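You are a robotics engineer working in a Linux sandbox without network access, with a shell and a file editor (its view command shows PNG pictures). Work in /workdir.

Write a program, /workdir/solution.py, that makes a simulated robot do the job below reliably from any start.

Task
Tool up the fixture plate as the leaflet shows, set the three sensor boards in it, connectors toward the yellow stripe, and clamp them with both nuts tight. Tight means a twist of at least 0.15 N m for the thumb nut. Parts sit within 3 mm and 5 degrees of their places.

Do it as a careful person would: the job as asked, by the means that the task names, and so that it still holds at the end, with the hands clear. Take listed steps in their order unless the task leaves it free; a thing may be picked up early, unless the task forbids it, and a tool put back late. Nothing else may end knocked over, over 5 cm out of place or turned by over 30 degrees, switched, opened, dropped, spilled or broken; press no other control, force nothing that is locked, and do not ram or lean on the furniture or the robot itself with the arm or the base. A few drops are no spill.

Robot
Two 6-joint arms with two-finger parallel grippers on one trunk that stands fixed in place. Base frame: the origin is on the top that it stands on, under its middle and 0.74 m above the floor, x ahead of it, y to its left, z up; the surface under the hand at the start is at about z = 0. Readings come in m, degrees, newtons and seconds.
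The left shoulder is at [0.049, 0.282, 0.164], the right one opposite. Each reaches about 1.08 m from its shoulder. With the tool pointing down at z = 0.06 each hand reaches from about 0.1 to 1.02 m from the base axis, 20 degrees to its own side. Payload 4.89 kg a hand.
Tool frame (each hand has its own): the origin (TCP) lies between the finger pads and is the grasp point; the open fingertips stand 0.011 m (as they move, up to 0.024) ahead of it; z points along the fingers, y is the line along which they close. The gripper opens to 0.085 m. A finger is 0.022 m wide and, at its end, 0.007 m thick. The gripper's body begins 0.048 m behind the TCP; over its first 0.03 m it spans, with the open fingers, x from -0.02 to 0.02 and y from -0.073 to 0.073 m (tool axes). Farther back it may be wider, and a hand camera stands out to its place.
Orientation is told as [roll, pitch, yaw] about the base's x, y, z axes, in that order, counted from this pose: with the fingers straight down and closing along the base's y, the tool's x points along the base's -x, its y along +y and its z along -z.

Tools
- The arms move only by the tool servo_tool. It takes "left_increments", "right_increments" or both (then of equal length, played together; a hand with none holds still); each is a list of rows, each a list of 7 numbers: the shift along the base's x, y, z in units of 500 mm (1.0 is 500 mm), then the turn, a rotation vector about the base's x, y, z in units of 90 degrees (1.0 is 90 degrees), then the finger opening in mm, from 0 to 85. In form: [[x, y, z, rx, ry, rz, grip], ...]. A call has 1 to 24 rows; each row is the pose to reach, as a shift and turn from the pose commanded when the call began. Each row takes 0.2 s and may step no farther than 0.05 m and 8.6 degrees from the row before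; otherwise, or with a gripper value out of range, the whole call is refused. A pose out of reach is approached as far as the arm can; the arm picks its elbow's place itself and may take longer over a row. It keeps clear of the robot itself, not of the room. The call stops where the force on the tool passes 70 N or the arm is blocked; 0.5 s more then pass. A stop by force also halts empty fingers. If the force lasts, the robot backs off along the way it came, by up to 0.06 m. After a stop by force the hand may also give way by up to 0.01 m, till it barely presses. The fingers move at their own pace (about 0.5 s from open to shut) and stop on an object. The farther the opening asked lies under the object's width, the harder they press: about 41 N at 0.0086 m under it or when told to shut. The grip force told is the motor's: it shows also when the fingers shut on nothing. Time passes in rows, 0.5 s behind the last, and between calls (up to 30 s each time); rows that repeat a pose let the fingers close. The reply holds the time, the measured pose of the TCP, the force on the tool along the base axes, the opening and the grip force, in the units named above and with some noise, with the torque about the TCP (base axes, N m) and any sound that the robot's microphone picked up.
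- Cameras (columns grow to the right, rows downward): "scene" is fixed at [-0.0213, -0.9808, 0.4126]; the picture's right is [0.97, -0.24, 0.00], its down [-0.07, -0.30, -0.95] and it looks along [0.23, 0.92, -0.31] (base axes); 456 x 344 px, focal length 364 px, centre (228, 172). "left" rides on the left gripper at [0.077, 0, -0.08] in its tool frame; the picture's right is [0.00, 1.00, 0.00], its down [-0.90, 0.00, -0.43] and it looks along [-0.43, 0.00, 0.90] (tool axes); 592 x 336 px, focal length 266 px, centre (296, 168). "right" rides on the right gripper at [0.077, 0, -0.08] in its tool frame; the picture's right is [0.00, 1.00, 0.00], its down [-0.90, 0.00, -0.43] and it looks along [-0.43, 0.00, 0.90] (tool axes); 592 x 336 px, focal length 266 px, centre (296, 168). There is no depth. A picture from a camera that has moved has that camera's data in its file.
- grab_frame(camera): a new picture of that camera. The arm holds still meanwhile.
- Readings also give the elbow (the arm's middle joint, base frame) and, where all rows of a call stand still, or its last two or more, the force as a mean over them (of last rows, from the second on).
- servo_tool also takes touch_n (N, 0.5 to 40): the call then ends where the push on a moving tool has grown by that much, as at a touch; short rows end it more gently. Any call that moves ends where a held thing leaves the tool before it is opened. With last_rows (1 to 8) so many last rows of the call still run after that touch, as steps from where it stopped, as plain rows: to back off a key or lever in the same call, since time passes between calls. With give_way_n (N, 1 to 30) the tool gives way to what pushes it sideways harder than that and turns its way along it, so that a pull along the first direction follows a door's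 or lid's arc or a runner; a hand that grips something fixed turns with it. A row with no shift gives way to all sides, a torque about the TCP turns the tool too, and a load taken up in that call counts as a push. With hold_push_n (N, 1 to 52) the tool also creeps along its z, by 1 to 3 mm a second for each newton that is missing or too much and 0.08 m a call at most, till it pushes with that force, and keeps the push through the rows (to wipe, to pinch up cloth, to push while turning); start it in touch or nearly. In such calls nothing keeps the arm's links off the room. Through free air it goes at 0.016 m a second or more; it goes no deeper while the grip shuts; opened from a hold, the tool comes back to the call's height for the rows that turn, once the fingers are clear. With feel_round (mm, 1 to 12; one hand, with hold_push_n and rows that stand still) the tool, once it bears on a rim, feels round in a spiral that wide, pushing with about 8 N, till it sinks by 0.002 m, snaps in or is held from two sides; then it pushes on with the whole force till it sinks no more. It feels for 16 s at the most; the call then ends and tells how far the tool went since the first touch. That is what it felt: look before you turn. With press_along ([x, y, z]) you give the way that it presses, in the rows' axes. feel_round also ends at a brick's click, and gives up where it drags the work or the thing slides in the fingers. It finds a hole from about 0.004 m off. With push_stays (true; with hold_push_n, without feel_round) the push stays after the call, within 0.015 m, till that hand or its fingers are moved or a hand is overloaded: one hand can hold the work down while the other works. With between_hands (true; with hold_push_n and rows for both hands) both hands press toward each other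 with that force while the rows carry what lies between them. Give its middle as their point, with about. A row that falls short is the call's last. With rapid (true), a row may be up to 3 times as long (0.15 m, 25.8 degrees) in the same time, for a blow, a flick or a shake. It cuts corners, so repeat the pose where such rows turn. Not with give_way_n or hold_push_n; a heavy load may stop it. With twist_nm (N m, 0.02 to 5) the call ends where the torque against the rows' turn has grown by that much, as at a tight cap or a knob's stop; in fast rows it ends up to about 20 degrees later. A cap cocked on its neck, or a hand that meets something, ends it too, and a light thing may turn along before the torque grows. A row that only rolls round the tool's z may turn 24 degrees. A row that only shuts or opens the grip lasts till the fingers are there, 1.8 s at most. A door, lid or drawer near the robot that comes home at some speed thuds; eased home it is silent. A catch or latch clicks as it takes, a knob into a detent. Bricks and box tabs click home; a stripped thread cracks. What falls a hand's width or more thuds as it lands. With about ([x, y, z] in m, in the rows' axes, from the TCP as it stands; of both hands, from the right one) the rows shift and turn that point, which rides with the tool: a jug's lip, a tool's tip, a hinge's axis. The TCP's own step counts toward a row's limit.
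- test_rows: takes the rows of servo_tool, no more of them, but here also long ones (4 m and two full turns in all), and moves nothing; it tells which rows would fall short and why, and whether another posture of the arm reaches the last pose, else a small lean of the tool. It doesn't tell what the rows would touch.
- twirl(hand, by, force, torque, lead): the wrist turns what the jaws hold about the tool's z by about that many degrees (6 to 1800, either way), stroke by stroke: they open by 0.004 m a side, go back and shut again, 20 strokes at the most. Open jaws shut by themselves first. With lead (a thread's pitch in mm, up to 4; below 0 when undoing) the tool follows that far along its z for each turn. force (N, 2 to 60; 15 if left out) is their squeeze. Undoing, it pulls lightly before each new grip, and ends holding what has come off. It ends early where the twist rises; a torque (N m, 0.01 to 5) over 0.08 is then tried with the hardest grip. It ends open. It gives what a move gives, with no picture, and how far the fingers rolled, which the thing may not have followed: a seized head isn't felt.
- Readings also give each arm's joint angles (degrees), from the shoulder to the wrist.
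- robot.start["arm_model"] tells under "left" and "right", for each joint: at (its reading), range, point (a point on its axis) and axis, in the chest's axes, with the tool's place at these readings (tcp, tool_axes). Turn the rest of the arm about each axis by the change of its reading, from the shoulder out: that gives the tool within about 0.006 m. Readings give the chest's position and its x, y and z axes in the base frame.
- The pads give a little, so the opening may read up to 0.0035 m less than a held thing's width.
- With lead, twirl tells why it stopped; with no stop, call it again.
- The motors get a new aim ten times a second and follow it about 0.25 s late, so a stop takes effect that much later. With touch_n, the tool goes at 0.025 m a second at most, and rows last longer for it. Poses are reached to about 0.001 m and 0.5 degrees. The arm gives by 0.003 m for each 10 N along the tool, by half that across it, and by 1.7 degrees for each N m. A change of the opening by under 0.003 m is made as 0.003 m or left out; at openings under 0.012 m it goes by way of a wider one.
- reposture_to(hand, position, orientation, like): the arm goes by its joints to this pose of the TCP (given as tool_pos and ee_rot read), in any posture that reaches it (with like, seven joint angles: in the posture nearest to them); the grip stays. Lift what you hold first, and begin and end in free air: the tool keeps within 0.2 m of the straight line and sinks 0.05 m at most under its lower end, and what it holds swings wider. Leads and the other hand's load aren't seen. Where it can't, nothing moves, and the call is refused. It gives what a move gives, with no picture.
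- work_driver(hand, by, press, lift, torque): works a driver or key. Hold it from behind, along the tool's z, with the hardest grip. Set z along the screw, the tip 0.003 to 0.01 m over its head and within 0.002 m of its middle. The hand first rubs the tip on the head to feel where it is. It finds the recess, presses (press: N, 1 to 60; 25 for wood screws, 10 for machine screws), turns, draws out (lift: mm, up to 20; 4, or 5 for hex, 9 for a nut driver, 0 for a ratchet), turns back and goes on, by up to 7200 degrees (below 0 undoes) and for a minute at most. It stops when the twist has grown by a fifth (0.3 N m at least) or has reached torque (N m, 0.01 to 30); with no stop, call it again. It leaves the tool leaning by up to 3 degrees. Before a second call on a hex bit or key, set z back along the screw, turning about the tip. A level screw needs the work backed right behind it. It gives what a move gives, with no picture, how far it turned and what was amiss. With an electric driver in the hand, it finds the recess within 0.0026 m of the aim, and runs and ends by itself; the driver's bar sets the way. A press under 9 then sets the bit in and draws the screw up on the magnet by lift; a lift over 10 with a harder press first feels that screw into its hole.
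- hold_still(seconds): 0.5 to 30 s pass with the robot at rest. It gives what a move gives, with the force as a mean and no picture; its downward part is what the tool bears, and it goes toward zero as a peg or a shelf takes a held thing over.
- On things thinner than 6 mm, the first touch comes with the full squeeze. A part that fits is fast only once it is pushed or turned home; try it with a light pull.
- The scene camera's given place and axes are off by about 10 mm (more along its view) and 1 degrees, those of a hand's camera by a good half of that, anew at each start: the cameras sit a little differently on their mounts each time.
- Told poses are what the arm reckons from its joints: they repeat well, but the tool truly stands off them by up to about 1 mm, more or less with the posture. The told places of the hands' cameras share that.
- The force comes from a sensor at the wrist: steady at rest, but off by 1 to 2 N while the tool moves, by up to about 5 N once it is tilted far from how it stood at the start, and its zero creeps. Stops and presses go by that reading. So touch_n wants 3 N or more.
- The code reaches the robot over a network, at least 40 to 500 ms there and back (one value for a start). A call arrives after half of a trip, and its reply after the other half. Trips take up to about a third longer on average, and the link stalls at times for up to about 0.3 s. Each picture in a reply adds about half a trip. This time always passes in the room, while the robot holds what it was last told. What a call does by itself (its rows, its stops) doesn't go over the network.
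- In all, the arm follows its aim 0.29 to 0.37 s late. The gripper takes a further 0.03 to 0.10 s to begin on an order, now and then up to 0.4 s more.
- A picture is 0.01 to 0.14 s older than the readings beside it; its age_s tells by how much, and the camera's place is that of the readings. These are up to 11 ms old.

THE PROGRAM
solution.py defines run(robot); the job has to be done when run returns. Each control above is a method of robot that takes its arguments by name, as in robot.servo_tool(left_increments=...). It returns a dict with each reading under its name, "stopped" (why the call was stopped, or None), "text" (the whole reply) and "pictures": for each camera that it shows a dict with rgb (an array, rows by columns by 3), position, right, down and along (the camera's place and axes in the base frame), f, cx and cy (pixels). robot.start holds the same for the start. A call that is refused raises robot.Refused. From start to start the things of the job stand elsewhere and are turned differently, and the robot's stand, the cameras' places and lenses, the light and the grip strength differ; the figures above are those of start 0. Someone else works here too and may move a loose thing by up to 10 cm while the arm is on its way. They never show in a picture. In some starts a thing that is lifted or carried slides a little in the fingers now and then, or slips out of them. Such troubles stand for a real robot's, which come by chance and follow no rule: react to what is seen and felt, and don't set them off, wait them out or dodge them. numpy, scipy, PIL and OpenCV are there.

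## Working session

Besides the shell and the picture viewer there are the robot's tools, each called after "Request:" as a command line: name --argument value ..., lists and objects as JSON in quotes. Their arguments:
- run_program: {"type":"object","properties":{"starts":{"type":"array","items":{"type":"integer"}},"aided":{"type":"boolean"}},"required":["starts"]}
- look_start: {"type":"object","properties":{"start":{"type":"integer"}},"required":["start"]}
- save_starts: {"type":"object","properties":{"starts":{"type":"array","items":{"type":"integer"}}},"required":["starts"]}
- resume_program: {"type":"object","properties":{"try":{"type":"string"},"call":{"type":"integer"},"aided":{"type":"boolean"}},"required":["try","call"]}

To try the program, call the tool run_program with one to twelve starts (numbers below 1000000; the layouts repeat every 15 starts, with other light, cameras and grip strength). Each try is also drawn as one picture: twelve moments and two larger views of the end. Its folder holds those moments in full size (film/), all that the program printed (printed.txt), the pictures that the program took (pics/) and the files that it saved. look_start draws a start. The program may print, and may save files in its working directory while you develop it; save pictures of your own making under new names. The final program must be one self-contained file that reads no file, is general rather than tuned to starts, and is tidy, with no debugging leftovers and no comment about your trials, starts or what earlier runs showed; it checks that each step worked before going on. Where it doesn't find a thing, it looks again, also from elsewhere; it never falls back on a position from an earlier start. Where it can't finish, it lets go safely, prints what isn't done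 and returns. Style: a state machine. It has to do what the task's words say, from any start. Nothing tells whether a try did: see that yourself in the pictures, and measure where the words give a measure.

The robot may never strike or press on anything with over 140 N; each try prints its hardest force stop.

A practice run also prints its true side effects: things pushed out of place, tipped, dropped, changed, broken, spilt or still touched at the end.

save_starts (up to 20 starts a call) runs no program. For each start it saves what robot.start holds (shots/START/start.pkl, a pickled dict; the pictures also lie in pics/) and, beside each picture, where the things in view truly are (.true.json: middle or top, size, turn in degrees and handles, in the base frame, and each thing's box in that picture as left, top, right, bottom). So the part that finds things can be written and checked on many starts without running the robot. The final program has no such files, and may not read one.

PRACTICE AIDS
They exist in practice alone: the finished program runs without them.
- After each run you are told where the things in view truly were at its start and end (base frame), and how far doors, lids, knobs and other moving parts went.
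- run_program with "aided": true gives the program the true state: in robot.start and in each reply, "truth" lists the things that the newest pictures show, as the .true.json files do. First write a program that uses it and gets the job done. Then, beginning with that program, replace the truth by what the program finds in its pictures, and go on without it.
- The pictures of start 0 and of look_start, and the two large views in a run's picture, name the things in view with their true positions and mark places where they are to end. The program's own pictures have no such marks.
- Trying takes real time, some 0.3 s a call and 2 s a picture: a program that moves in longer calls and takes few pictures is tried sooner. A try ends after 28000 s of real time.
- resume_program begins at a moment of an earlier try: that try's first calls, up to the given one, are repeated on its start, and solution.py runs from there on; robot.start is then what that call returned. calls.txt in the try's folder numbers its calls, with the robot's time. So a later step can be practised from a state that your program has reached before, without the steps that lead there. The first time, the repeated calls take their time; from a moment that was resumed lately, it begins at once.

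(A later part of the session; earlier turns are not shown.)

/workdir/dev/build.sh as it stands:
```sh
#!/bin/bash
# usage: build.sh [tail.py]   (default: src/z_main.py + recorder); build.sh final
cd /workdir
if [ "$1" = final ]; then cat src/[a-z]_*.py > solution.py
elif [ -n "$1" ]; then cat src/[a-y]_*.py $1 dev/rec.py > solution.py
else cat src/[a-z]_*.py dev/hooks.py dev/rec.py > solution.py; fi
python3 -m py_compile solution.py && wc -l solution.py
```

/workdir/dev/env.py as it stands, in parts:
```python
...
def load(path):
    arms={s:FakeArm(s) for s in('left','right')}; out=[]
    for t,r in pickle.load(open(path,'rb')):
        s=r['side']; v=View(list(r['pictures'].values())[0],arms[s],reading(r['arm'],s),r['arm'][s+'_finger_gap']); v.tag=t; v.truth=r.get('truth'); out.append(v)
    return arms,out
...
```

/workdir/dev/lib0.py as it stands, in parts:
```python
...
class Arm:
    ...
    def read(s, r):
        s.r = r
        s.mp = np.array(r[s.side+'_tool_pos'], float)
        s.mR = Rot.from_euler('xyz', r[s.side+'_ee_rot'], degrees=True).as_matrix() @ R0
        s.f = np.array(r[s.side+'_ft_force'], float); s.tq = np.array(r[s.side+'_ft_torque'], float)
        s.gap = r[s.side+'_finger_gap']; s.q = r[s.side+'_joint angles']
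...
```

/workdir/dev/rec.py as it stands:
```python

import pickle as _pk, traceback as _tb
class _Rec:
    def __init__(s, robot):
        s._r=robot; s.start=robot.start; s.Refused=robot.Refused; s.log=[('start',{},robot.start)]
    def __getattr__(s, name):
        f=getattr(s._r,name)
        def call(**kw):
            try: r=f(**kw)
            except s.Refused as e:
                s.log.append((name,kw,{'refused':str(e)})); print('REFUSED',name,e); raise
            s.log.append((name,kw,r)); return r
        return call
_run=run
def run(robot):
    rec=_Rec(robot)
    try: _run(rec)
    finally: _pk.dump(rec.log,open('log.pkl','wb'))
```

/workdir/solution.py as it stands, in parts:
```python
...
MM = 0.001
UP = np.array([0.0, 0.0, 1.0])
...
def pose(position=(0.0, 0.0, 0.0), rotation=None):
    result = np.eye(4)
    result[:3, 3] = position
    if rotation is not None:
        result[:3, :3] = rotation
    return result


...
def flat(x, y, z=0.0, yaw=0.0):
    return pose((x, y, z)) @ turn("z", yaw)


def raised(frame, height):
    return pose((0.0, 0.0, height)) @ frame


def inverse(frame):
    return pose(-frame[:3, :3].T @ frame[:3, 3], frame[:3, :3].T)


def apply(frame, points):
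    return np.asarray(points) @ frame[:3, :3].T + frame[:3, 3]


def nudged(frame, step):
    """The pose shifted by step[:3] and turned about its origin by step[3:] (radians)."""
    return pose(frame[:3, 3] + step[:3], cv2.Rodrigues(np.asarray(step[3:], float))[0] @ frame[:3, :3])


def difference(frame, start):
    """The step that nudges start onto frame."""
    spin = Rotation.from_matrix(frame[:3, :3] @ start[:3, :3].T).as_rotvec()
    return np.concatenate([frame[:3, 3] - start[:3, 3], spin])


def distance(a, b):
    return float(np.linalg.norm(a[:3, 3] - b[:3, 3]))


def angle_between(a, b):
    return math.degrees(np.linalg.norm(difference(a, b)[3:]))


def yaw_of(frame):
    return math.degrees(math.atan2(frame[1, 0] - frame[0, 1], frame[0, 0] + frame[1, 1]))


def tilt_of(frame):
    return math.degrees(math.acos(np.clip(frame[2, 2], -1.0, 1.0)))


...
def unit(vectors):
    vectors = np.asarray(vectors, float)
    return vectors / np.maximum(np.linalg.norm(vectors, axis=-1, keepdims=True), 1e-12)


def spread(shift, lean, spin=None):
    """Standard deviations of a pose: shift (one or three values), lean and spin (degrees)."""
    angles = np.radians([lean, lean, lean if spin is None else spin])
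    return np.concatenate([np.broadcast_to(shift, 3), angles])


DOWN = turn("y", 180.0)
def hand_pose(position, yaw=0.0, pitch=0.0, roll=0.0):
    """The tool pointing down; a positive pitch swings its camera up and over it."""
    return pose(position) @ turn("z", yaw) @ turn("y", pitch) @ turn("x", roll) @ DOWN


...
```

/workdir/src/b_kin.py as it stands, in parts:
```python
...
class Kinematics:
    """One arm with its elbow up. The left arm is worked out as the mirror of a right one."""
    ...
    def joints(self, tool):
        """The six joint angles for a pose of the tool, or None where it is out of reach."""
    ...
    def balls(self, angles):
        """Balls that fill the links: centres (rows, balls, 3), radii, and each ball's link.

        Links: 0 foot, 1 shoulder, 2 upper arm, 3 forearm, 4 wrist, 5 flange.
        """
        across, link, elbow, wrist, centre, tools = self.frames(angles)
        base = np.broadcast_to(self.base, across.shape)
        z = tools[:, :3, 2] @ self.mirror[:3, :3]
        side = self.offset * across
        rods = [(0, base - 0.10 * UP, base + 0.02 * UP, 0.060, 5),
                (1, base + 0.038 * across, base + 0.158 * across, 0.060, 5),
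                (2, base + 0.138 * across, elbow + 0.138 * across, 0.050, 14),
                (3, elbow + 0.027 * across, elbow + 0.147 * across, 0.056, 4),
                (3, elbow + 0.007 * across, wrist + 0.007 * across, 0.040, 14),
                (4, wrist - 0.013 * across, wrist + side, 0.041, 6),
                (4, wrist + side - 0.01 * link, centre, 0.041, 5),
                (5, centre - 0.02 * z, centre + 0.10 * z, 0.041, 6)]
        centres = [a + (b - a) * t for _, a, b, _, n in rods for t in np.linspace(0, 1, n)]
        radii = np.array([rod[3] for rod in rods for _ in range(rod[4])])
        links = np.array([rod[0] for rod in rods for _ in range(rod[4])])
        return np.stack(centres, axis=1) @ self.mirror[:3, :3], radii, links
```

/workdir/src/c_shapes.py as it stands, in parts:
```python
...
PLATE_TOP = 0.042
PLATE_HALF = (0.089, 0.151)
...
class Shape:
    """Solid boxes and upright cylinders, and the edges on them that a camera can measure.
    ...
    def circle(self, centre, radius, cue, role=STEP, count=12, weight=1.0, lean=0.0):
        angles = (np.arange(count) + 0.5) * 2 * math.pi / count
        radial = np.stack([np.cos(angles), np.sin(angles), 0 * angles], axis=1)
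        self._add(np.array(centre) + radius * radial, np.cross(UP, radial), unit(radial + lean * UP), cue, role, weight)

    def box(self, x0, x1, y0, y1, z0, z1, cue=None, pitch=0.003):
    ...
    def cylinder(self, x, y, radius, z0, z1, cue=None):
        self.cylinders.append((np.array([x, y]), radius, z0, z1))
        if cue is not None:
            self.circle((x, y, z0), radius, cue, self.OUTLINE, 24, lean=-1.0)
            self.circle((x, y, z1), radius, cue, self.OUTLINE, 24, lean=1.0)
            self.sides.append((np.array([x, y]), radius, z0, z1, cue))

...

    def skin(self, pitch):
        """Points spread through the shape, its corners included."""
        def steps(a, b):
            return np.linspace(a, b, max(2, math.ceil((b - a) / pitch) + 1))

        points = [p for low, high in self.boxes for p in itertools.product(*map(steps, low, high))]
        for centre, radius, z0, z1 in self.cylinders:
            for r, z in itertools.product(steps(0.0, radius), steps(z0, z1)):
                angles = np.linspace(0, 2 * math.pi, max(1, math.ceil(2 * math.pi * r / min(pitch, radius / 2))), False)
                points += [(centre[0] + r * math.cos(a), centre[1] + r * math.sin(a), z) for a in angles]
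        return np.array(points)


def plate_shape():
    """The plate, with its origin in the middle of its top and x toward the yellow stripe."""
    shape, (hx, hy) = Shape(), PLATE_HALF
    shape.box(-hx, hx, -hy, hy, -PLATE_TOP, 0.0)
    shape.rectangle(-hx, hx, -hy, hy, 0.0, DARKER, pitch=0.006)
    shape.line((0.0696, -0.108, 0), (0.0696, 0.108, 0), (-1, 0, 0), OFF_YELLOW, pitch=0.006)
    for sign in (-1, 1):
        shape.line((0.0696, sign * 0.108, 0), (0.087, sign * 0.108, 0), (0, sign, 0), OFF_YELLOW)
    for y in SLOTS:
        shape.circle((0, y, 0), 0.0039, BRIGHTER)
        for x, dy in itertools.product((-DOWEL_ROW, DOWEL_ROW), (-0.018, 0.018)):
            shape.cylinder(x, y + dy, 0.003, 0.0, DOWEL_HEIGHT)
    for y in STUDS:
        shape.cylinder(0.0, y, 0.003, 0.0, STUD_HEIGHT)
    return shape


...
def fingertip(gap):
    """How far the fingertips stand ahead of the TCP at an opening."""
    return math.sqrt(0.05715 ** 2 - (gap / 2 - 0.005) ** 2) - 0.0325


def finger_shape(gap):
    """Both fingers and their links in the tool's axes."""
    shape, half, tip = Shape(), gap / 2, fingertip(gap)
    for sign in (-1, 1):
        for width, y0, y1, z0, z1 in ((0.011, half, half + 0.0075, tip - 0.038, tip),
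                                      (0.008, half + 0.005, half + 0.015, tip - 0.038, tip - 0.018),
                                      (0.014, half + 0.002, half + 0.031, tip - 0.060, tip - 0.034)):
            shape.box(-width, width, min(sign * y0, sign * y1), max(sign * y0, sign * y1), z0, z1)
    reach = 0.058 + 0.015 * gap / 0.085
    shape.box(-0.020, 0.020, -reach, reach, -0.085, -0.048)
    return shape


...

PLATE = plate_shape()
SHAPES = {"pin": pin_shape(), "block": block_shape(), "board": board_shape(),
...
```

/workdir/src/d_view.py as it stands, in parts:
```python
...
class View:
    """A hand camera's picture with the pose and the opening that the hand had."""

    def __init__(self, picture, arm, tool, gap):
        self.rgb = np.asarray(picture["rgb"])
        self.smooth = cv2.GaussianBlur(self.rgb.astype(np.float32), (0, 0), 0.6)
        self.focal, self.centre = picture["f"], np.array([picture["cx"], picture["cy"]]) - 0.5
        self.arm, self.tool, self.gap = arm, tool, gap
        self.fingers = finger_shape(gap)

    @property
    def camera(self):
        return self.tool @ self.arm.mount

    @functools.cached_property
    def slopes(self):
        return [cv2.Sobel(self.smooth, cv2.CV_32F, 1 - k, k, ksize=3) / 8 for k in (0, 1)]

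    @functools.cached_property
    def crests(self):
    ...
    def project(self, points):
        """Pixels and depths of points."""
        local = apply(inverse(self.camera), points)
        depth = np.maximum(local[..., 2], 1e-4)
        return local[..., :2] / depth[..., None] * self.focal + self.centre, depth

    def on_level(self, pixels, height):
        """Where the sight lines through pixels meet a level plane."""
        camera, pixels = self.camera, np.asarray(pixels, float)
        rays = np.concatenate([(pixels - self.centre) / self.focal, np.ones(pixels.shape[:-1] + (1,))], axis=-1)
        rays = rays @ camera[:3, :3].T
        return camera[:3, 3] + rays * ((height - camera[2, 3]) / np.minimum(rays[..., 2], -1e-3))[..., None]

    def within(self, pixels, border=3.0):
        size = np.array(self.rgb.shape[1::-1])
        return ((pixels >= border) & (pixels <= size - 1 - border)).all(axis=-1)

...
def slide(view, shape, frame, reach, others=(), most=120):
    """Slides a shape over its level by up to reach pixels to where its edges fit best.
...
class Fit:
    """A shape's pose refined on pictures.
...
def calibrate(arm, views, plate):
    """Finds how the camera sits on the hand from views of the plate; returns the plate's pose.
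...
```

```bash
cd /workdir && python3 - <<'E'
s=open('src/c_shapes.py').read()
old=s[s.index("    def skin(self, pitch):"):s.index("def plate_shape")]
new='''    def contains(self, points, margin=0.0):
        inside = np.zeros(len(points), bool)
        for low, high in self.boxes:
            inside |= ((points > low - margin) & (points < high + margin)).all(axis=1)
        for centre, radius, z0, z1 in self.cylinders:
            inside |= ((np.linalg.norm(points[:, :2] - centre, axis=1) < radius + margin)
                       & (points[:, 2] > z0 - margin) & (points[:, 2] < z1 + margin))
        return inside

    @functools.lru_cache(maxsize=64)
    def skin(self, pitch):
        """Points spread over the shape's surface, its corners included."""
        def steps(a, b):
            return np.linspace(a, b, max(2, math.ceil((b - a) / pitch) + 1))

        groups = []
        for low, high in self.boxes:
            grid = np.stack(np.meshgrid(*map(steps, low, high)), axis=-1).reshape(-1, 3)
            groups.append(grid[((grid == low) | (grid == high)).any(axis=1)])
        for centre, radius, z0, z1 in self.cylinders:
            for r, z in [(r, z) for r in steps(0.0, radius)[:-1] for z in (z0, z1)] + [(radius, z) for z in steps(z0, z1)]:
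                angles = np.linspace(0, 2 * math.pi, max(1, math.ceil(2 * math.pi * r / min(pitch, radius / 2))), False)
                groups.append(np.column_stack([centre[0] + r * np.cos(angles), centre[1] + r * np.sin(angles), z + 0 * angles]))
        points = np.vstack(groups)
        return points[~self.contains(points, -1e-4)]


'''
s=s.replace(old,new)
old=s[s.index("def finger_shape"):s.index("PLATE = plate_shape()")]
new='''@functools.lru_cache(maxsize=128)
def finger_shape(millimetres):
    """Both fingers and their links at an opening, in the tool's axes."""
    shape, half, tip = Shape(), millimetres * MM / 2, fingertip(millimetres * MM)
    for width, y0, y1, z0, z1 in ((0.011, 0.0, 0.0075, tip - 0.038, tip),
                                  (0.008, 0.005, 0.014, tip - 0.038, tip - 0.018),
                                  (0.0135, 0.004, 0.022, tip - 0.045, tip - 0.032),
                                  (0.0135, 0.004, 0.031, -0.050, tip - 0.040),
                                  (0.0195, 0.001, 0.014, -0.050, tip - 0.038)):
        shape.box(-width, width, half + y0, half + y1, z0, z1)
        shape.box(-width, width, -half - y1, -half - y0, z0, z1)
    reach = 0.058 + 0.015 * millimetres / 85
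    shape.box(-0.020, 0.020, -reach, reach, -0.085, -0.048)
    return shape


def palm_shape():
    """The gripper's housing and the camera on its bracket, in the tool's axes."""
    shape = Shape()
    shape.cylinder(0, 0, 0.042, -0.150, -0.078)
    shape.box(0.030, 0.095, -0.024, 0.024, -0.125, -0.072)
    return shape


PALM = palm_shape()
'''
s=s.replace(old,new)
open('src/c_shapes.py','w').write(s)

s=open('src/d_view.py').read()
old=s[s.index("    def __init__(self, picture, arm, tool, gap):"):s.index("    @property\n    def camera")]
new='''    TABLE_TONE = np.float32([0.75, 1.0, 1.23])

    def __init__(self, picture, arm, tool, gap, robot_bulk=None):
        self.rgb = np.asarray(picture["rgb"])
        self.smooth = cv2.GaussianBlur(self.rgb.astype(np.float32), (0, 0), 0.6)
        self.focal, self.centre = picture["f"], np.array([picture["cx"], picture["cy"]]) - 0.5
        self.arm, self.tool, self.robot_bulk = arm, tool, robot_bulk
        self.fingers = finger_shape(round(gap / MM))
        some = self.smooth[::4, ::4].reshape(-1, 3)
        bluish = some[(some[:, 2] > 1.12 * some[:, 0]) & (some[:, 2] > 50)]
        if len(bluish) > 0.15 * len(some):
            arm.table_colour = np.median(bluish, axis=0)
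        self.balance = self.TABLE_TONE / arm.table_colour

    @functools.cached_property
    def colours(self):
        """Masks of the colours of the table and of the parts, judged against the table's tone."""
        red, green, blue = np.moveaxis(self.smooth * self.balance + 0.02, 2, 0)
        table = ((blue > 1.30 * red) & (green > 0.42) & (blue > 1.06 * green)
                 & (np.abs(green ** 2 / (red * blue) - 1.08) < 0.2))
        masks = {"table": table,
                 "red": (red > 1.55 * green) & (red > 1.5 * blue) & (red > 0.2),
                 "yellow": (red > 1.7 * blue) & (green > 1.45 * blue) & (red > 0.95 * green) & (red < 1.5 * green) & (red > 0.45),
                 "green": (green > 1.15 * red) & (green > 1.12 * blue) & (green > 0.2)}
        plain = ~(table | masks["red"] | masks["yellow"] | masks["green"])
        masks["pale"], masks["dark"] = plain & (green > 0.85), plain & (green <= 0.85)
        return {name: mask & self.open for name, mask in masks.items()}

    @functools.cached_property
    def open(self):
        """The mask of the pixels that neither the fingers nor the arms cover."""
        mask = np.ones(self.rgb.shape[:2], np.uint8)
        for low, high in self.fingers.boxes[:-1]:
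            corners = self.project(apply(self.tool, list(itertools.product(*zip(low, high)))))[0]
            cv2.fillConvexPoly(mask, cv2.convexHull(corners.round().astype(np.int32)), 0)
        if self.robot_bulk is not None:
            centres, radii = self.robot_bulk
            for pixel, depth, radius in zip(*self.project(centres), radii):
                if depth > 1.5 * radius and np.abs(pixel).max() < 1000:
                    cv2.circle(mask, pixel.round().astype(int).tolist(), round(1.15 * radius * self.focal / depth), 0, -1)
        return mask.astype(bool)

'''
s=s.replace(old,new)
s=s.replace('''    def within(self, pixels''','''    def onto_grid(self, image, origin, cell, size, height):
        """The image laid onto a level grid whose rows run along x and whose columns run along y."""
        lens = np.array([[self.focal, 0, self.centre[0]], [0, self.focal, self.centre[1]], [0, 0, 1]])
        plane = np.array([[0, cell, origin[0]], [cell, 0, origin[1]], [0, 0, height], [0, 0, 1]])
        homography = lens @ (inverse(self.camera) @ plane)[:3]
        grid = cv2.warpPerspective(image, homography, size[::-1], flags=cv2.INTER_LINEAR | cv2.WARP_INVERSE_MAP)
        across, down, corner = homography[2].astype(np.float32)
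        behind = across * np.arange(size[1], dtype=np.float32) < -(down * np.arange(size[0], dtype=np.float32) + corner)[:, None]
        grid[behind] = 0
        return grid

    def within(self, pixels''')
open('src/d_view.py','w').write(s)

s=open('src/b_kin.py').read()
s=s.replace('''        Links: 0 foot, 1 shoulder, 2 upper arm, 3 forearm, 4 wrist, 5 flange.''','''        Links: 0 foot, 1 shoulder, 2 upper arm, 3 forearm, 4 wrist, 5 flange, 6 gripper, 7 camera.''')
s=s.replace('''        z = tools[:, :3, 2] @ self.mirror[:3, :3]
''','''        x, y, z, tcp = np.moveaxis(self.mirror[:3, :3] @ tools[:, :3], 2, 0)
''')
s=s.replace('''                (5, centre - 0.02 * z, centre + 0.10 * z, 0.041, 6)]''','''                (5, centre - 0.02 * z, centre + 0.10 * z, 0.041, 6),
                (6, tcp - 0.12 * z, tcp - 0.08 * z, 0.045, 2),
                (6, tcp - 0.06 * z - 0.045 * y, tcp - 0.06 * z + 0.045 * y, 0.028, 2),
                (6, tcp - 0.01 * z - 0.045 * y, tcp - 0.01 * z + 0.045 * y, 0.018, 2),
                (7, tcp - 0.095 * z + 0.07 * x, tcp, 0.030, 1)]''')
open('src/b_kin.py','w').write(s)
E
cat > src/e_arm.py <<'E'


# --------------------------------------------------------------------------------------
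# Moving a hand
# --------------------------------------------------------------------------------------

def straight(start, target, stride, twist=7.5):
    """Poses from start (left out) to target, at most stride and twist apart."""
    step = difference(target, start)
    count = max(1, math.ceil(np.linalg.norm(step[:3]) / stride), math.ceil(angle_between(target, start) / twist))
    return [nudged(start, step * (k + 1) / count) for k in range(count)]


class Arm:
    """One arm: its latest readings, and the pose that it was last told to hold (its aim)."""

    ROWS = 20

    def __init__(self, robot, side):
        self.robot, self.side = robot, side
        self.sign = 1.0 if side == "left" else -1.0
        self.kinematics = Kinematics(robot.start, side)
        self.note(robot.start)
        self.opening = min(self.gap, 0.085)
        picture = robot.start["pictures"][side]
        axes = Rotation.from_matrix(np.column_stack([picture[k] for k in ("right", "down", "along")]))
        self.mount = inverse(self.tool) @ pose(picture["position"], axes.as_matrix())
        self.table_colour = np.median(np.reshape(picture["rgb"], (-1, 3)), axis=0).astype(np.float32) + 1.0
        self.other = None

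    def note(self, reply):
        """Takes the readings from a reply; the aim is then taken to be the measured pose."""
        def reading(name):
            return np.array(reply[f"{self.side}_{name}"], float)

        lean = Rotation.from_euler("xyz", reading("ee_rot"), degrees=True).as_matrix()
        self.tool = pose(reading("tool_pos"), lean) @ DOWN
        self.angles = np.delete(reading("joint angles"), 2)
        self.force, self.torque = reading("ft_force"), reading("ft_torque")
        self.gap, self.squeeze = float(reading("finger_gap")), float(reading("grasp_force"))
        self.stopped = reply.get("stopped") or next((key for key in reply if "out of reach" in key), None)
        self.aim, self.doubt = self.tool, 1.0
        return reply

    def rows(self, targets):
        steps = np.array([difference(target, self.aim) for target in targets])
        for before, step in zip(steps, steps[1:]):
            other_way = step[3:] - 2 * math.pi * unit(step[3:])
            if np.linalg.norm(other_way - before[3:]) < np.linalg.norm(step[3:] - before[3:]):
                step[3:] = other_way
        steps *= [2.0] * 3 + [2 / math.pi] * 3
        return {f"{self.side}_increments": [step.tolist() + [self.opening / MM] for step in steps]}

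    def reaches(self, targets):
        """Whether the robot says that it can pass through the poses."""
        some = np.unique(np.linspace(0, len(targets) - 1, 24).round().astype(int))
        try:
            reply = self.robot.test_rows(**self.rows([targets[k] for k in some]))
        except self.robot.Refused:
            return False
        return not any("fall short" in key for key in reply)

    def follow(self, targets, **options):
        """Goes through poses that lie a row apart; returns False if a call was stopped."""
        for first in range(0, len(targets), self.ROWS):
            batch, start, doubt = targets[first:first + self.ROWS], self.aim, self.doubt
            self.note(self.robot.servo_tool(**self.rows(batch), **options))
            if self.stopped and "touch_n" in options:
                way = difference(batch[-1], start)
                share = difference(self.tool, start)[:3] @ way[:3] / max(way[:3] @ way[:3], 1e-12)
                self.aim = nudged(start, share * way)
            elif not self.stopped and "hold_push_n" not in options:
                free = not options and distance(batch[-1], start) > 5 * MM
                gain = doubt / (doubt + 1.0) if free else 0.0
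                self.aim = nudged(batch[-1], gain * difference(self.tool, batch[-1]))
                self.doubt = doubt * (1.0 - gain) + 0.01
            if self.stopped:
                return False
        return True

    def move(self, target, stride=0.03, **options):
        return self.follow(straight(self.aim, target, stride), **options)

    def grip(self, opening):
        self.opening = float(np.clip(opening, 0.0, 0.085))
        return self.follow([self.aim])

    def bulk(self):
        centres, radii, links = self.kinematics.balls(self.angles)
        return centres[0], radii, links

    def look(self):
        picture = self.robot.grab_frame(camera=self.side)["pictures"][self.side]
        centres, radii, links = self.bulk()
        far_centres, far_radii, _ = self.other.bulk()
        bulk = np.vstack([centres[links < 4], far_centres]), np.concatenate([radii[links < 4], far_radii])
        return View(picture, self, self.tool, self.gap, bulk)

    def viewing(self, point, reach, yaw, pitch, row=0.12):
        """The tool pose that has a point at that reach from the camera, above the picture's middle."""
        tool = hand_pose((0, 0, 0), yaw, pitch)
        return pose(np.asarray(point) - apply(tool @ self.mount, reach * unit([0.0, -row, 1.0]))) @ tool
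E
cat > src/f_terrain.py <<'E'


# --------------------------------------------------------------------------------------
# What stands on the table
# --------------------------------------------------------------------------------------

CELL, GRID_ORIGIN, GRID_SIZE = 0.002, np.array([-0.2, -1.0]), (600, 1000)


def cells_of(points):
    index = np.rint((points[..., :2] - GRID_ORIGIN) / CELL).astype(int)
    return np.clip(index[..., 0], 0, GRID_SIZE[0] - 1), np.clip(index[..., 1], 0, GRID_SIZE[1] - 1)


def disc(radius):
    steps = np.arange(-math.floor(radius), math.floor(radius) + 1)
    return (np.hypot(steps[:, None], steps) <= radius).astype(np.uint8)


class Terrain:
    """The space over the table; it counts as taken until the table has been seen through it."""

    LEVELS = np.array([3, 7, 11, 15, 19, 23, 28, 34, 43, 50, 60, 75, 90, 110, 130, 160, 190, 220, 250]) * MM
    TALLEST = 0.29

    def __init__(self):
        self.free = np.zeros((len(self.LEVELS),) + GRID_SIZE, bool)

    def carve(self, view, plate=None):
        table = cv2.erode(view.colours["table"].astype(np.uint8) * 255, disc(1.0))
        table_or_plate = table.copy()
        if plate is not None:
            outline = [(x * (PLATE_HALF[0] + 0.004), y * (PLATE_HALF[1] + 0.004), 0)
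                       for x, y in ((1, 1), (1, -1), (-1, -1), (-1, 1))]
            pixels, depth = view.project(apply(plate, outline))
            if depth.min() > 0.02:
                cv2.fillConvexPoly(table_or_plate, pixels.round().astype(np.int32), 255)
                table_or_plate[~view.open] = 0
        for free, level in zip(self.free, self.LEVELS):
            if level < view.camera[2, 3] - 0.03:
                mask = table_or_plate if level > PLATE_TOP else table
                free |= view.onto_grid(mask, GRID_ORIGIN, CELL, GRID_SIZE, level) > 160

    def heights(self):
        heights = np.full(GRID_SIZE, self.TALLEST, np.float32)
        for free, level in zip(self.free[::-1], np.append(0.0, self.LEVELS[1:])[::-1]):
            heights[free] = level
        return heights


class Relief:
    """A map of heights that points of the robot can be checked against."""

    def __init__(self, heights):
        self.heights, self.grown = heights, {}

    def clears(self, points, margin, above=None):
        """For rows of points: whether all keep the margin sideways, and that much above."""
        if margin not in self.grown:
            self.grown[margin] = cv2.dilate(self.heights, disc(margin / CELL))
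        return (points[..., 2] - self.grown[margin][cells_of(points)] >= (margin if above is None else above)).all(axis=-1)
E
cat > src/g_route.py <<'E'


# --------------------------------------------------------------------------------------
# Ways through free air
# --------------------------------------------------------------------------------------

MAST = np.array([(0.0, 0.0, z) for z in np.arange(0.0, 0.21, 0.04)] + [(-0.02, 0.0, 0.26), (-0.04, 0.0, 0.32)])
LEAST_ROOM, AMPLE_ROOM = 0.025, 0.07


def carried(tools, points):
    """Points in the tool's axes, taken to each of the tool poses."""
    tools = np.asarray(tools)
    return points @ tools[:, :3, :3].transpose(0, 2, 1) + tools[:, None, :3, 3]


def room_for(arm, tools, relief):
    """How far the arm stays from the robot's own bulk in the poses; 0 if it cannot take them."""
    angles = [arm.kinematics.joints(tool) for tool in tools]
    if any(q is None for q in angles):
        return 0.0
    centres, radii, links = arm.kinematics.balls(angles)

    def gap(own, places, sizes):
        apart = np.linalg.norm(centres[:, own, None] - places[..., None, :, :], axis=-1)
        return (apart - radii[own, None] - sizes).min()

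    wrist = (links == 4) | (links == 5)
    if not relief.clears(centres[:, wrist] - 0.03 * UP, 0.04, 0.02).all():
        return 0.0
    return min(gap(links >= 4, centres[:, links <= 2], radii[links <= 2]),
               gap(links == 7, centres[:, links == 3], radii[links == 3]) + 0.01,
               gap(links >= 2, *arm.other.bulk()[:2]) + 0.005,
               gap(links >= 3, MAST, 0.0),
               LEAST_ROOM + 0.004 * (158.0 - np.array(angles)[:, 2].max()))


def hand_clears(tools, opening, relief, margin, above=None, load=None):
    """For each pose: whether the hand, and the points of what it holds, keep clear of the relief."""
    fingers = finger_shape(round(opening / MM)).skin(0.004 if margin < 0.005 else 0.008)
    points = fingers if load is None else np.vstack([fingers, load])
    return (relief.clears(carried(tools, points), margin, above)
            & relief.clears(carried(tools, PALM.skin(0.012)), max(margin, 0.008)))


def sweep(arm, start, goal):
    """Poses along which the joints turn evenly while the height changes evenly, or None."""
    first, last = arm.kinematics.joints(start), arm.kinematics.joints(goal)
    if first is None or last is None:
        return None
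    count = 2 + math.ceil(max(np.abs(last - first).max() / 4.0, distance(start, goal) / 0.015))
    tools = arm.kinematics.tools(np.linspace(first, last, count))
    tools[:, 2, 3] = np.linspace(start[2, 3], goal[2, 3], count)
    tools[0], tools[-1] = start, goal
    return list(tools)


def routes(arm, start, goal, opening, relief, load=None):
    """Yields clear ways from start to goal, the lowest first, each with its room and as legs."""
    def clear(tools, margin):
        return hand_clears(tools, opening, relief, margin, load=load).all()

    def climb(tool, height):
        return straight(tool, raised(tool, max(0.0, height - tool[2, 3])), 0.015)

    home = hand_pose((0.36, 0.12 * arm.sign, 0.0))
    for by_home, height in itertools.product((False, True), np.arange(0.04, 0.42, 0.02)):
        if height < min(start[2, 3], goal[2, 3]) - 0.02 or (by_home and height < 0.14):
            continue
        up, down = climb(start, height), climb(goal, height)
        if by_home:
            middle = raised(home, height)
            choices = [[[start], sweep(arm, start, middle), sweep(arm, middle, goal)],
                       [up, sweep(arm, up[-1], middle), sweep(arm, middle, down[-1]), down[::-1] + [goal]]]
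        else:
            choices = [[up, sweep(arm, up[-1], down[-1]), down[::-1] + [goal]]]
        for legs in choices:
            if any(leg is None for leg in legs):
                continue
            tools = np.array([tool for leg in legs for tool in leg])
            near_ends = np.minimum(*[np.linalg.norm(tools[:, :3, 3] - end[:3, 3], axis=1) for end in (start, goal)]) < 0.03
            if clear(tools[~near_ends], 0.012) and clear(tools[near_ends], 0.002):
                room = room_for(arm, tools[::2], relief)
                if room >= LEAST_ROOM:
                    yield room, legs


def rows_along(start, legs, stride):
    """The legs thinned out to rows, with a pause at each corner."""
    rows = [start]
    for leg in legs:
        if distance(leg[-1], rows[-1]) < MM and angle_between(leg[-1], rows[-1]) < 1.0 and leg is not legs[-1]:
            continue
        if len(rows) > 1:
            rows.append(rows[-1])
        for tool, following in zip(leg, leg[1:] + [None]):
            if following is None or distance(following, rows[-1]) > stride or angle_between(following, rows[-1]) > 7.5:
                rows += straight(rows[-1], tool, stride)
    return rows[1:]


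def travel(arm, goal, relief, load=None):
    """Takes the hand to a pose; returns False if there is no way or the move was stopped."""
    for room, legs in itertools.islice(routes(arm, arm.aim, goal, max(arm.gap, arm.opening), relief, load), 8):
        rows = rows_along(arm.aim, legs, 0.045 if load is None else 0.03)
        if room >= AMPLE_ROOM or arm.reaches(rows):
            return arm.follow(rows + [goal])
    return False
E
cat > dev/x6.py <<'E'
np.set_printoptions(precision=2,suppress=True,linewidth=200)
import pickle,time
def fmt(T): return '(%.1f %.1f %.1f | yaw %.2f tilt %.2f)'%(*(T[:3,3]*1000),yaw_of(T),tilt_of(T))
def find_plate(views):
    best=None
    for view in views:
        mask=cv2.morphologyEx(view.colours["yellow"].astype(np.uint8),cv2.MORPH_CLOSE,disc(2))
        for contour in cv2.findContours(mask,cv2.RETR_EXTERNAL,cv2.CHAIN_APPROX_NONE)[0]:
            if len(contour)<100: continue
            middle,sides,angle=cv2.minAreaRect(view.on_level(contour[:,0],PLATE_TOP)[:,:2].astype(np.float32)*1000)
            if not (195<max(sides)<240 and 10<min(sides)<30): continue
            for yaw in (angle+(90 if sides[0]>sides[1] else 0)+k for k in (0,180)):
                start=flat(middle[0]*MM,middle[1]*MM,PLATE_TOP,yaw)@flat(-0.0785,0)
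                fit=Fit(PLATE,slide(view,PLATE,start,6)[1],[view],spread(10*MM,0.5,3.0),(8,6,4,3,2))
                if fit.support>0.6 and (best is None or fit.count>best.count): best=fit
    return None if best is None else flat(*best.frame[:2,3],PLATE_TOP,yaw_of(best.frame))
def station(arm,x,y,z,yaw,pitch): return arm.viewing((x,y*arm.sign,z),0.0,yaw*arm.sign,pitch)
def run(robot):
    L,R=Arm(robot,'left'),Arm(robot,'right'); L.other,R.other=R,L
    blind=Relief(Terrain().heights()); views=[]
    for a in (L,R):
        print(travel(a,station(a,0.20,0.80,0.48,60,25),blind),end=' '); views.append(a.look())
    for a,st in ((L,[(0.52,0.58,0.5,0,25),(0.66,0.28,0.5,0,25),(0.50,0.28,0.48,0,25),(0.50,0.0,0.5,0,25),(0.22,-0.1,0.44,0,40),(0.28,0.28,0.48,0,25),(0.33,0.60,0.48,0,25)]),
                 (R,[(0.52,0.58,0.5,0,25),(0.66,0.28,0.5,0,25),(0.50,0.28,0.48,0,25),(0.28,0.0,0.46,0,25),(0.22,-0.1,0.44,0,40),(0.28,0.28,0.48,0,25),(0.33,0.60,0.48,0,25)])):
        for s in st: print(travel(a,station(a,*s),blind),end=' '); views.append(a.look())
        print(travel(a,station(a,0.20,0.80,0.48,60,25),blind))
    P=find_plate(views); print('plate',fmt(P)); T=Terrain()
    for v in views: T.carve(v,P)
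    H=T.heights()
    for a in (L,R): cv2.circle(H,tuple(int(c) for c in cells_of(a.kinematics.base*[1,-a.sign,1]))[::-1],100,0,-1)
    rel=Relief(H); PP={}
    for a in (L,R):
        vs=[]
        for dist,yaw,pitch in ((0.30,0,20),(0.24,0,-5),(0.26,-80,0),(0.26,-150,15),(0.26,-80,25),(0.26,70,10)):
            ok=travel(a,a.viewing(P[:3,3],dist,yaw*a.sign,pitch),rel); print(ok,end=' ')
            if ok: vs.append(a.look())
        PP[a.side]=calibrate(a,vs,P); print(a.side,fmt(PP[a.side]),a.mount[:3,3]*1000,travel(a,station(a,0.20,0.80,0.48,60,25),rel))
    pickle.dump(({'left':L.mount,'right':R.mount},PP),open('cal.pkl','wb'))
E
dev/build.sh dev/x6.py
cat > dev/mock.py <<'E'
# kinematic mock of the robot, serving nearest stored pictures (only for smoke tests)
import pickle, numpy as np
from scipy.spatial.transform import Rotation
class Mock:
    class Refused(Exception): pass
    def __init__(s,ns,L=0):
        s.ns=ns; s.start=pickle.load(open(f'/workdir/shots/{L}/start.pkl','rb')); s.state=dict(s.start); s.n=0
        s.K={k:ns['Kinematics'](s.start,k) for k in('left','right')}
        s.T={k:ns['pose'](s.start[k+'_tool_pos'],Rotation.from_euler('xyz',s.start[k+'_ee_rot'],degrees=True).as_matrix())@ns['DOWN'] for k in s.K}
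    def test_rows(s,**kw): return {'text':''}
    def servo_tool(s,**kw):
        s.n+=1
        for k in s.K:
            if k+'_increments' in kw:
                R=np.array(kw[k+'_increments']); d=np.diff(np.vstack([np.zeros(7),R]),axis=0)
                assert len(R)<=24 and np.linalg.norm(d[:,:3],axis=1).max()<=0.1 and np.linalg.norm(d[:,3:6],axis=1).max()*90<=8.6,d
                T=s.T[k]=s.ns['nudged'](s.T[k],R[-1,:6]*([.5]*3+[np.pi/2]*3)); s.state[k+'_tool_pos']=T[:3,3]; s.state[k+'_ee_rot']=Rotation.from_matrix((T@s.ns['DOWN'].T)[:3,:3]).as_euler('xyz',degrees=True)
                s.state[k+'_joint angles']=np.insert(s.K[k].joints(T),2,0); s.state[k+'_finger_gap']=R[-1,6]/1000
        return dict(s.state,stopped=None)
    def grab_frame(s,camera): return {'pictures':{camera:s.start['pictures'][camera]}}
E
cat > /tmp/m.py <<'E'
import sys,time; sys.path.insert(0,'/workdir/dev'); from mock import Mock
ns={}; exec(open('/workdir/solution.py').read(),ns); m=Mock(ns); t=time.time()
try: ns['_run'](m)
finally: print(m.n,time.time()-t)
E
python3 /tmp/m.py 2>&1 | tail -8
```

```text
1039 solution.py
True True True True True True 26 1.6080234050750732
Traceback (most recent call last):
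  File "/tmp/m.py", line 3, in <module>
    try: ns['_run'](m)
         ~~~~~~~~~~^^^
  File "<string>", line 1020, in run
  File "<string>", line 986, in fmt
TypeError: 'NoneType' object is not subscriptable
```

```bash
cd /workdir; ls; ls src dev data runs; wc -l src/* dev/*
```

```text
__pycache__
data
dev
pics
runs
shots
solution.py
src
start0
data:
cal0_left_cam_0.pkl
cal0_left_cam_1.pkl
cal0_left_tool_0.pkl
cal0_left_tool_1.pkl
cal0_right_cam_0.pkl
cal0_right_cam_1.pkl
cal0_right_tool_0.pkl
cal0_right_tool_1.pkl
close0.pkl
lim.pkl
lim2.pkl
mount0.pkl
survey0.pkl
survey1.pkl
survey10.pkl
survey11.pkl
survey12.pkl
survey13.pkl
survey14.pkl
survey2.pkl
survey3.pkl
survey4.pkl
survey5.pkl
survey6.pkl
survey7.pkl
survey8.pkl
survey9.pkl
truth.json

dev:
a.png
b.png
ba0.py
ba1.py
build.sh
env.py
geo.py
lib0.py
m0.png
m1.png
m2.png
mock.py
mont.py
mont2.py
ortho.py
rec.py
show.py
t1.py
t2.py
t3.py
t4.py
t5.py
tk.py
x1.py
x2.py
x3.py
x4.py
x5.py
x6.py
xc.py

runs:
002_start1
003_start0
004_start0
005_start0
006_start1
006_start2
006_start3
006_start4
006_start5
006_start6
006_start7
007_start10
007_start11
007_start12
007_start13
007_start14
007_start8
007_start9
008_start0
009_start0
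010_start0
011_start0
012_start0
013_start0
014_start0
015_start0
016_start0
017_start0
018_start0

src:
a_head.py
b_kin.py
c_shapes.py
d_view.py
e_arm.py
f_terrain.py
g_route.py
     103 src/a_head.py
      96 src/b_kin.py
     258 src/c_shapes.py
     255 src/d_view.py
     102 src/e_arm.py
      61 src/f_terrain.py
     108 src/g_route.py
    8805 dev/a.png
    1174 dev/b.png
      31 dev/ba0.py
      53 dev/ba1.py
       7 dev/build.sh
      36 dev/env.py
      22 dev/geo.py
      38 dev/lib0.py
   14963 dev/m0.png
    9034 dev/m1.png
   13693 dev/m2.png
      20 dev/mock.py
      23 dev/mont.py
      16 dev/mont2.py
      22 dev/ortho.py
      18 dev/rec.py
      17 dev/show.py
      15 dev/t1.py
      18 dev/t2.py
       9 dev/t3.py
      21 dev/t4.py
       9 dev/t5.py
      14 dev/tk.py
      28 dev/x1.py
      59 dev/x2.py
      61 dev/x3.py
      61 dev/x4.py
      72 dev/x5.py
      38 dev/x6.py
      49 dev/xc.py
   49409 total
```

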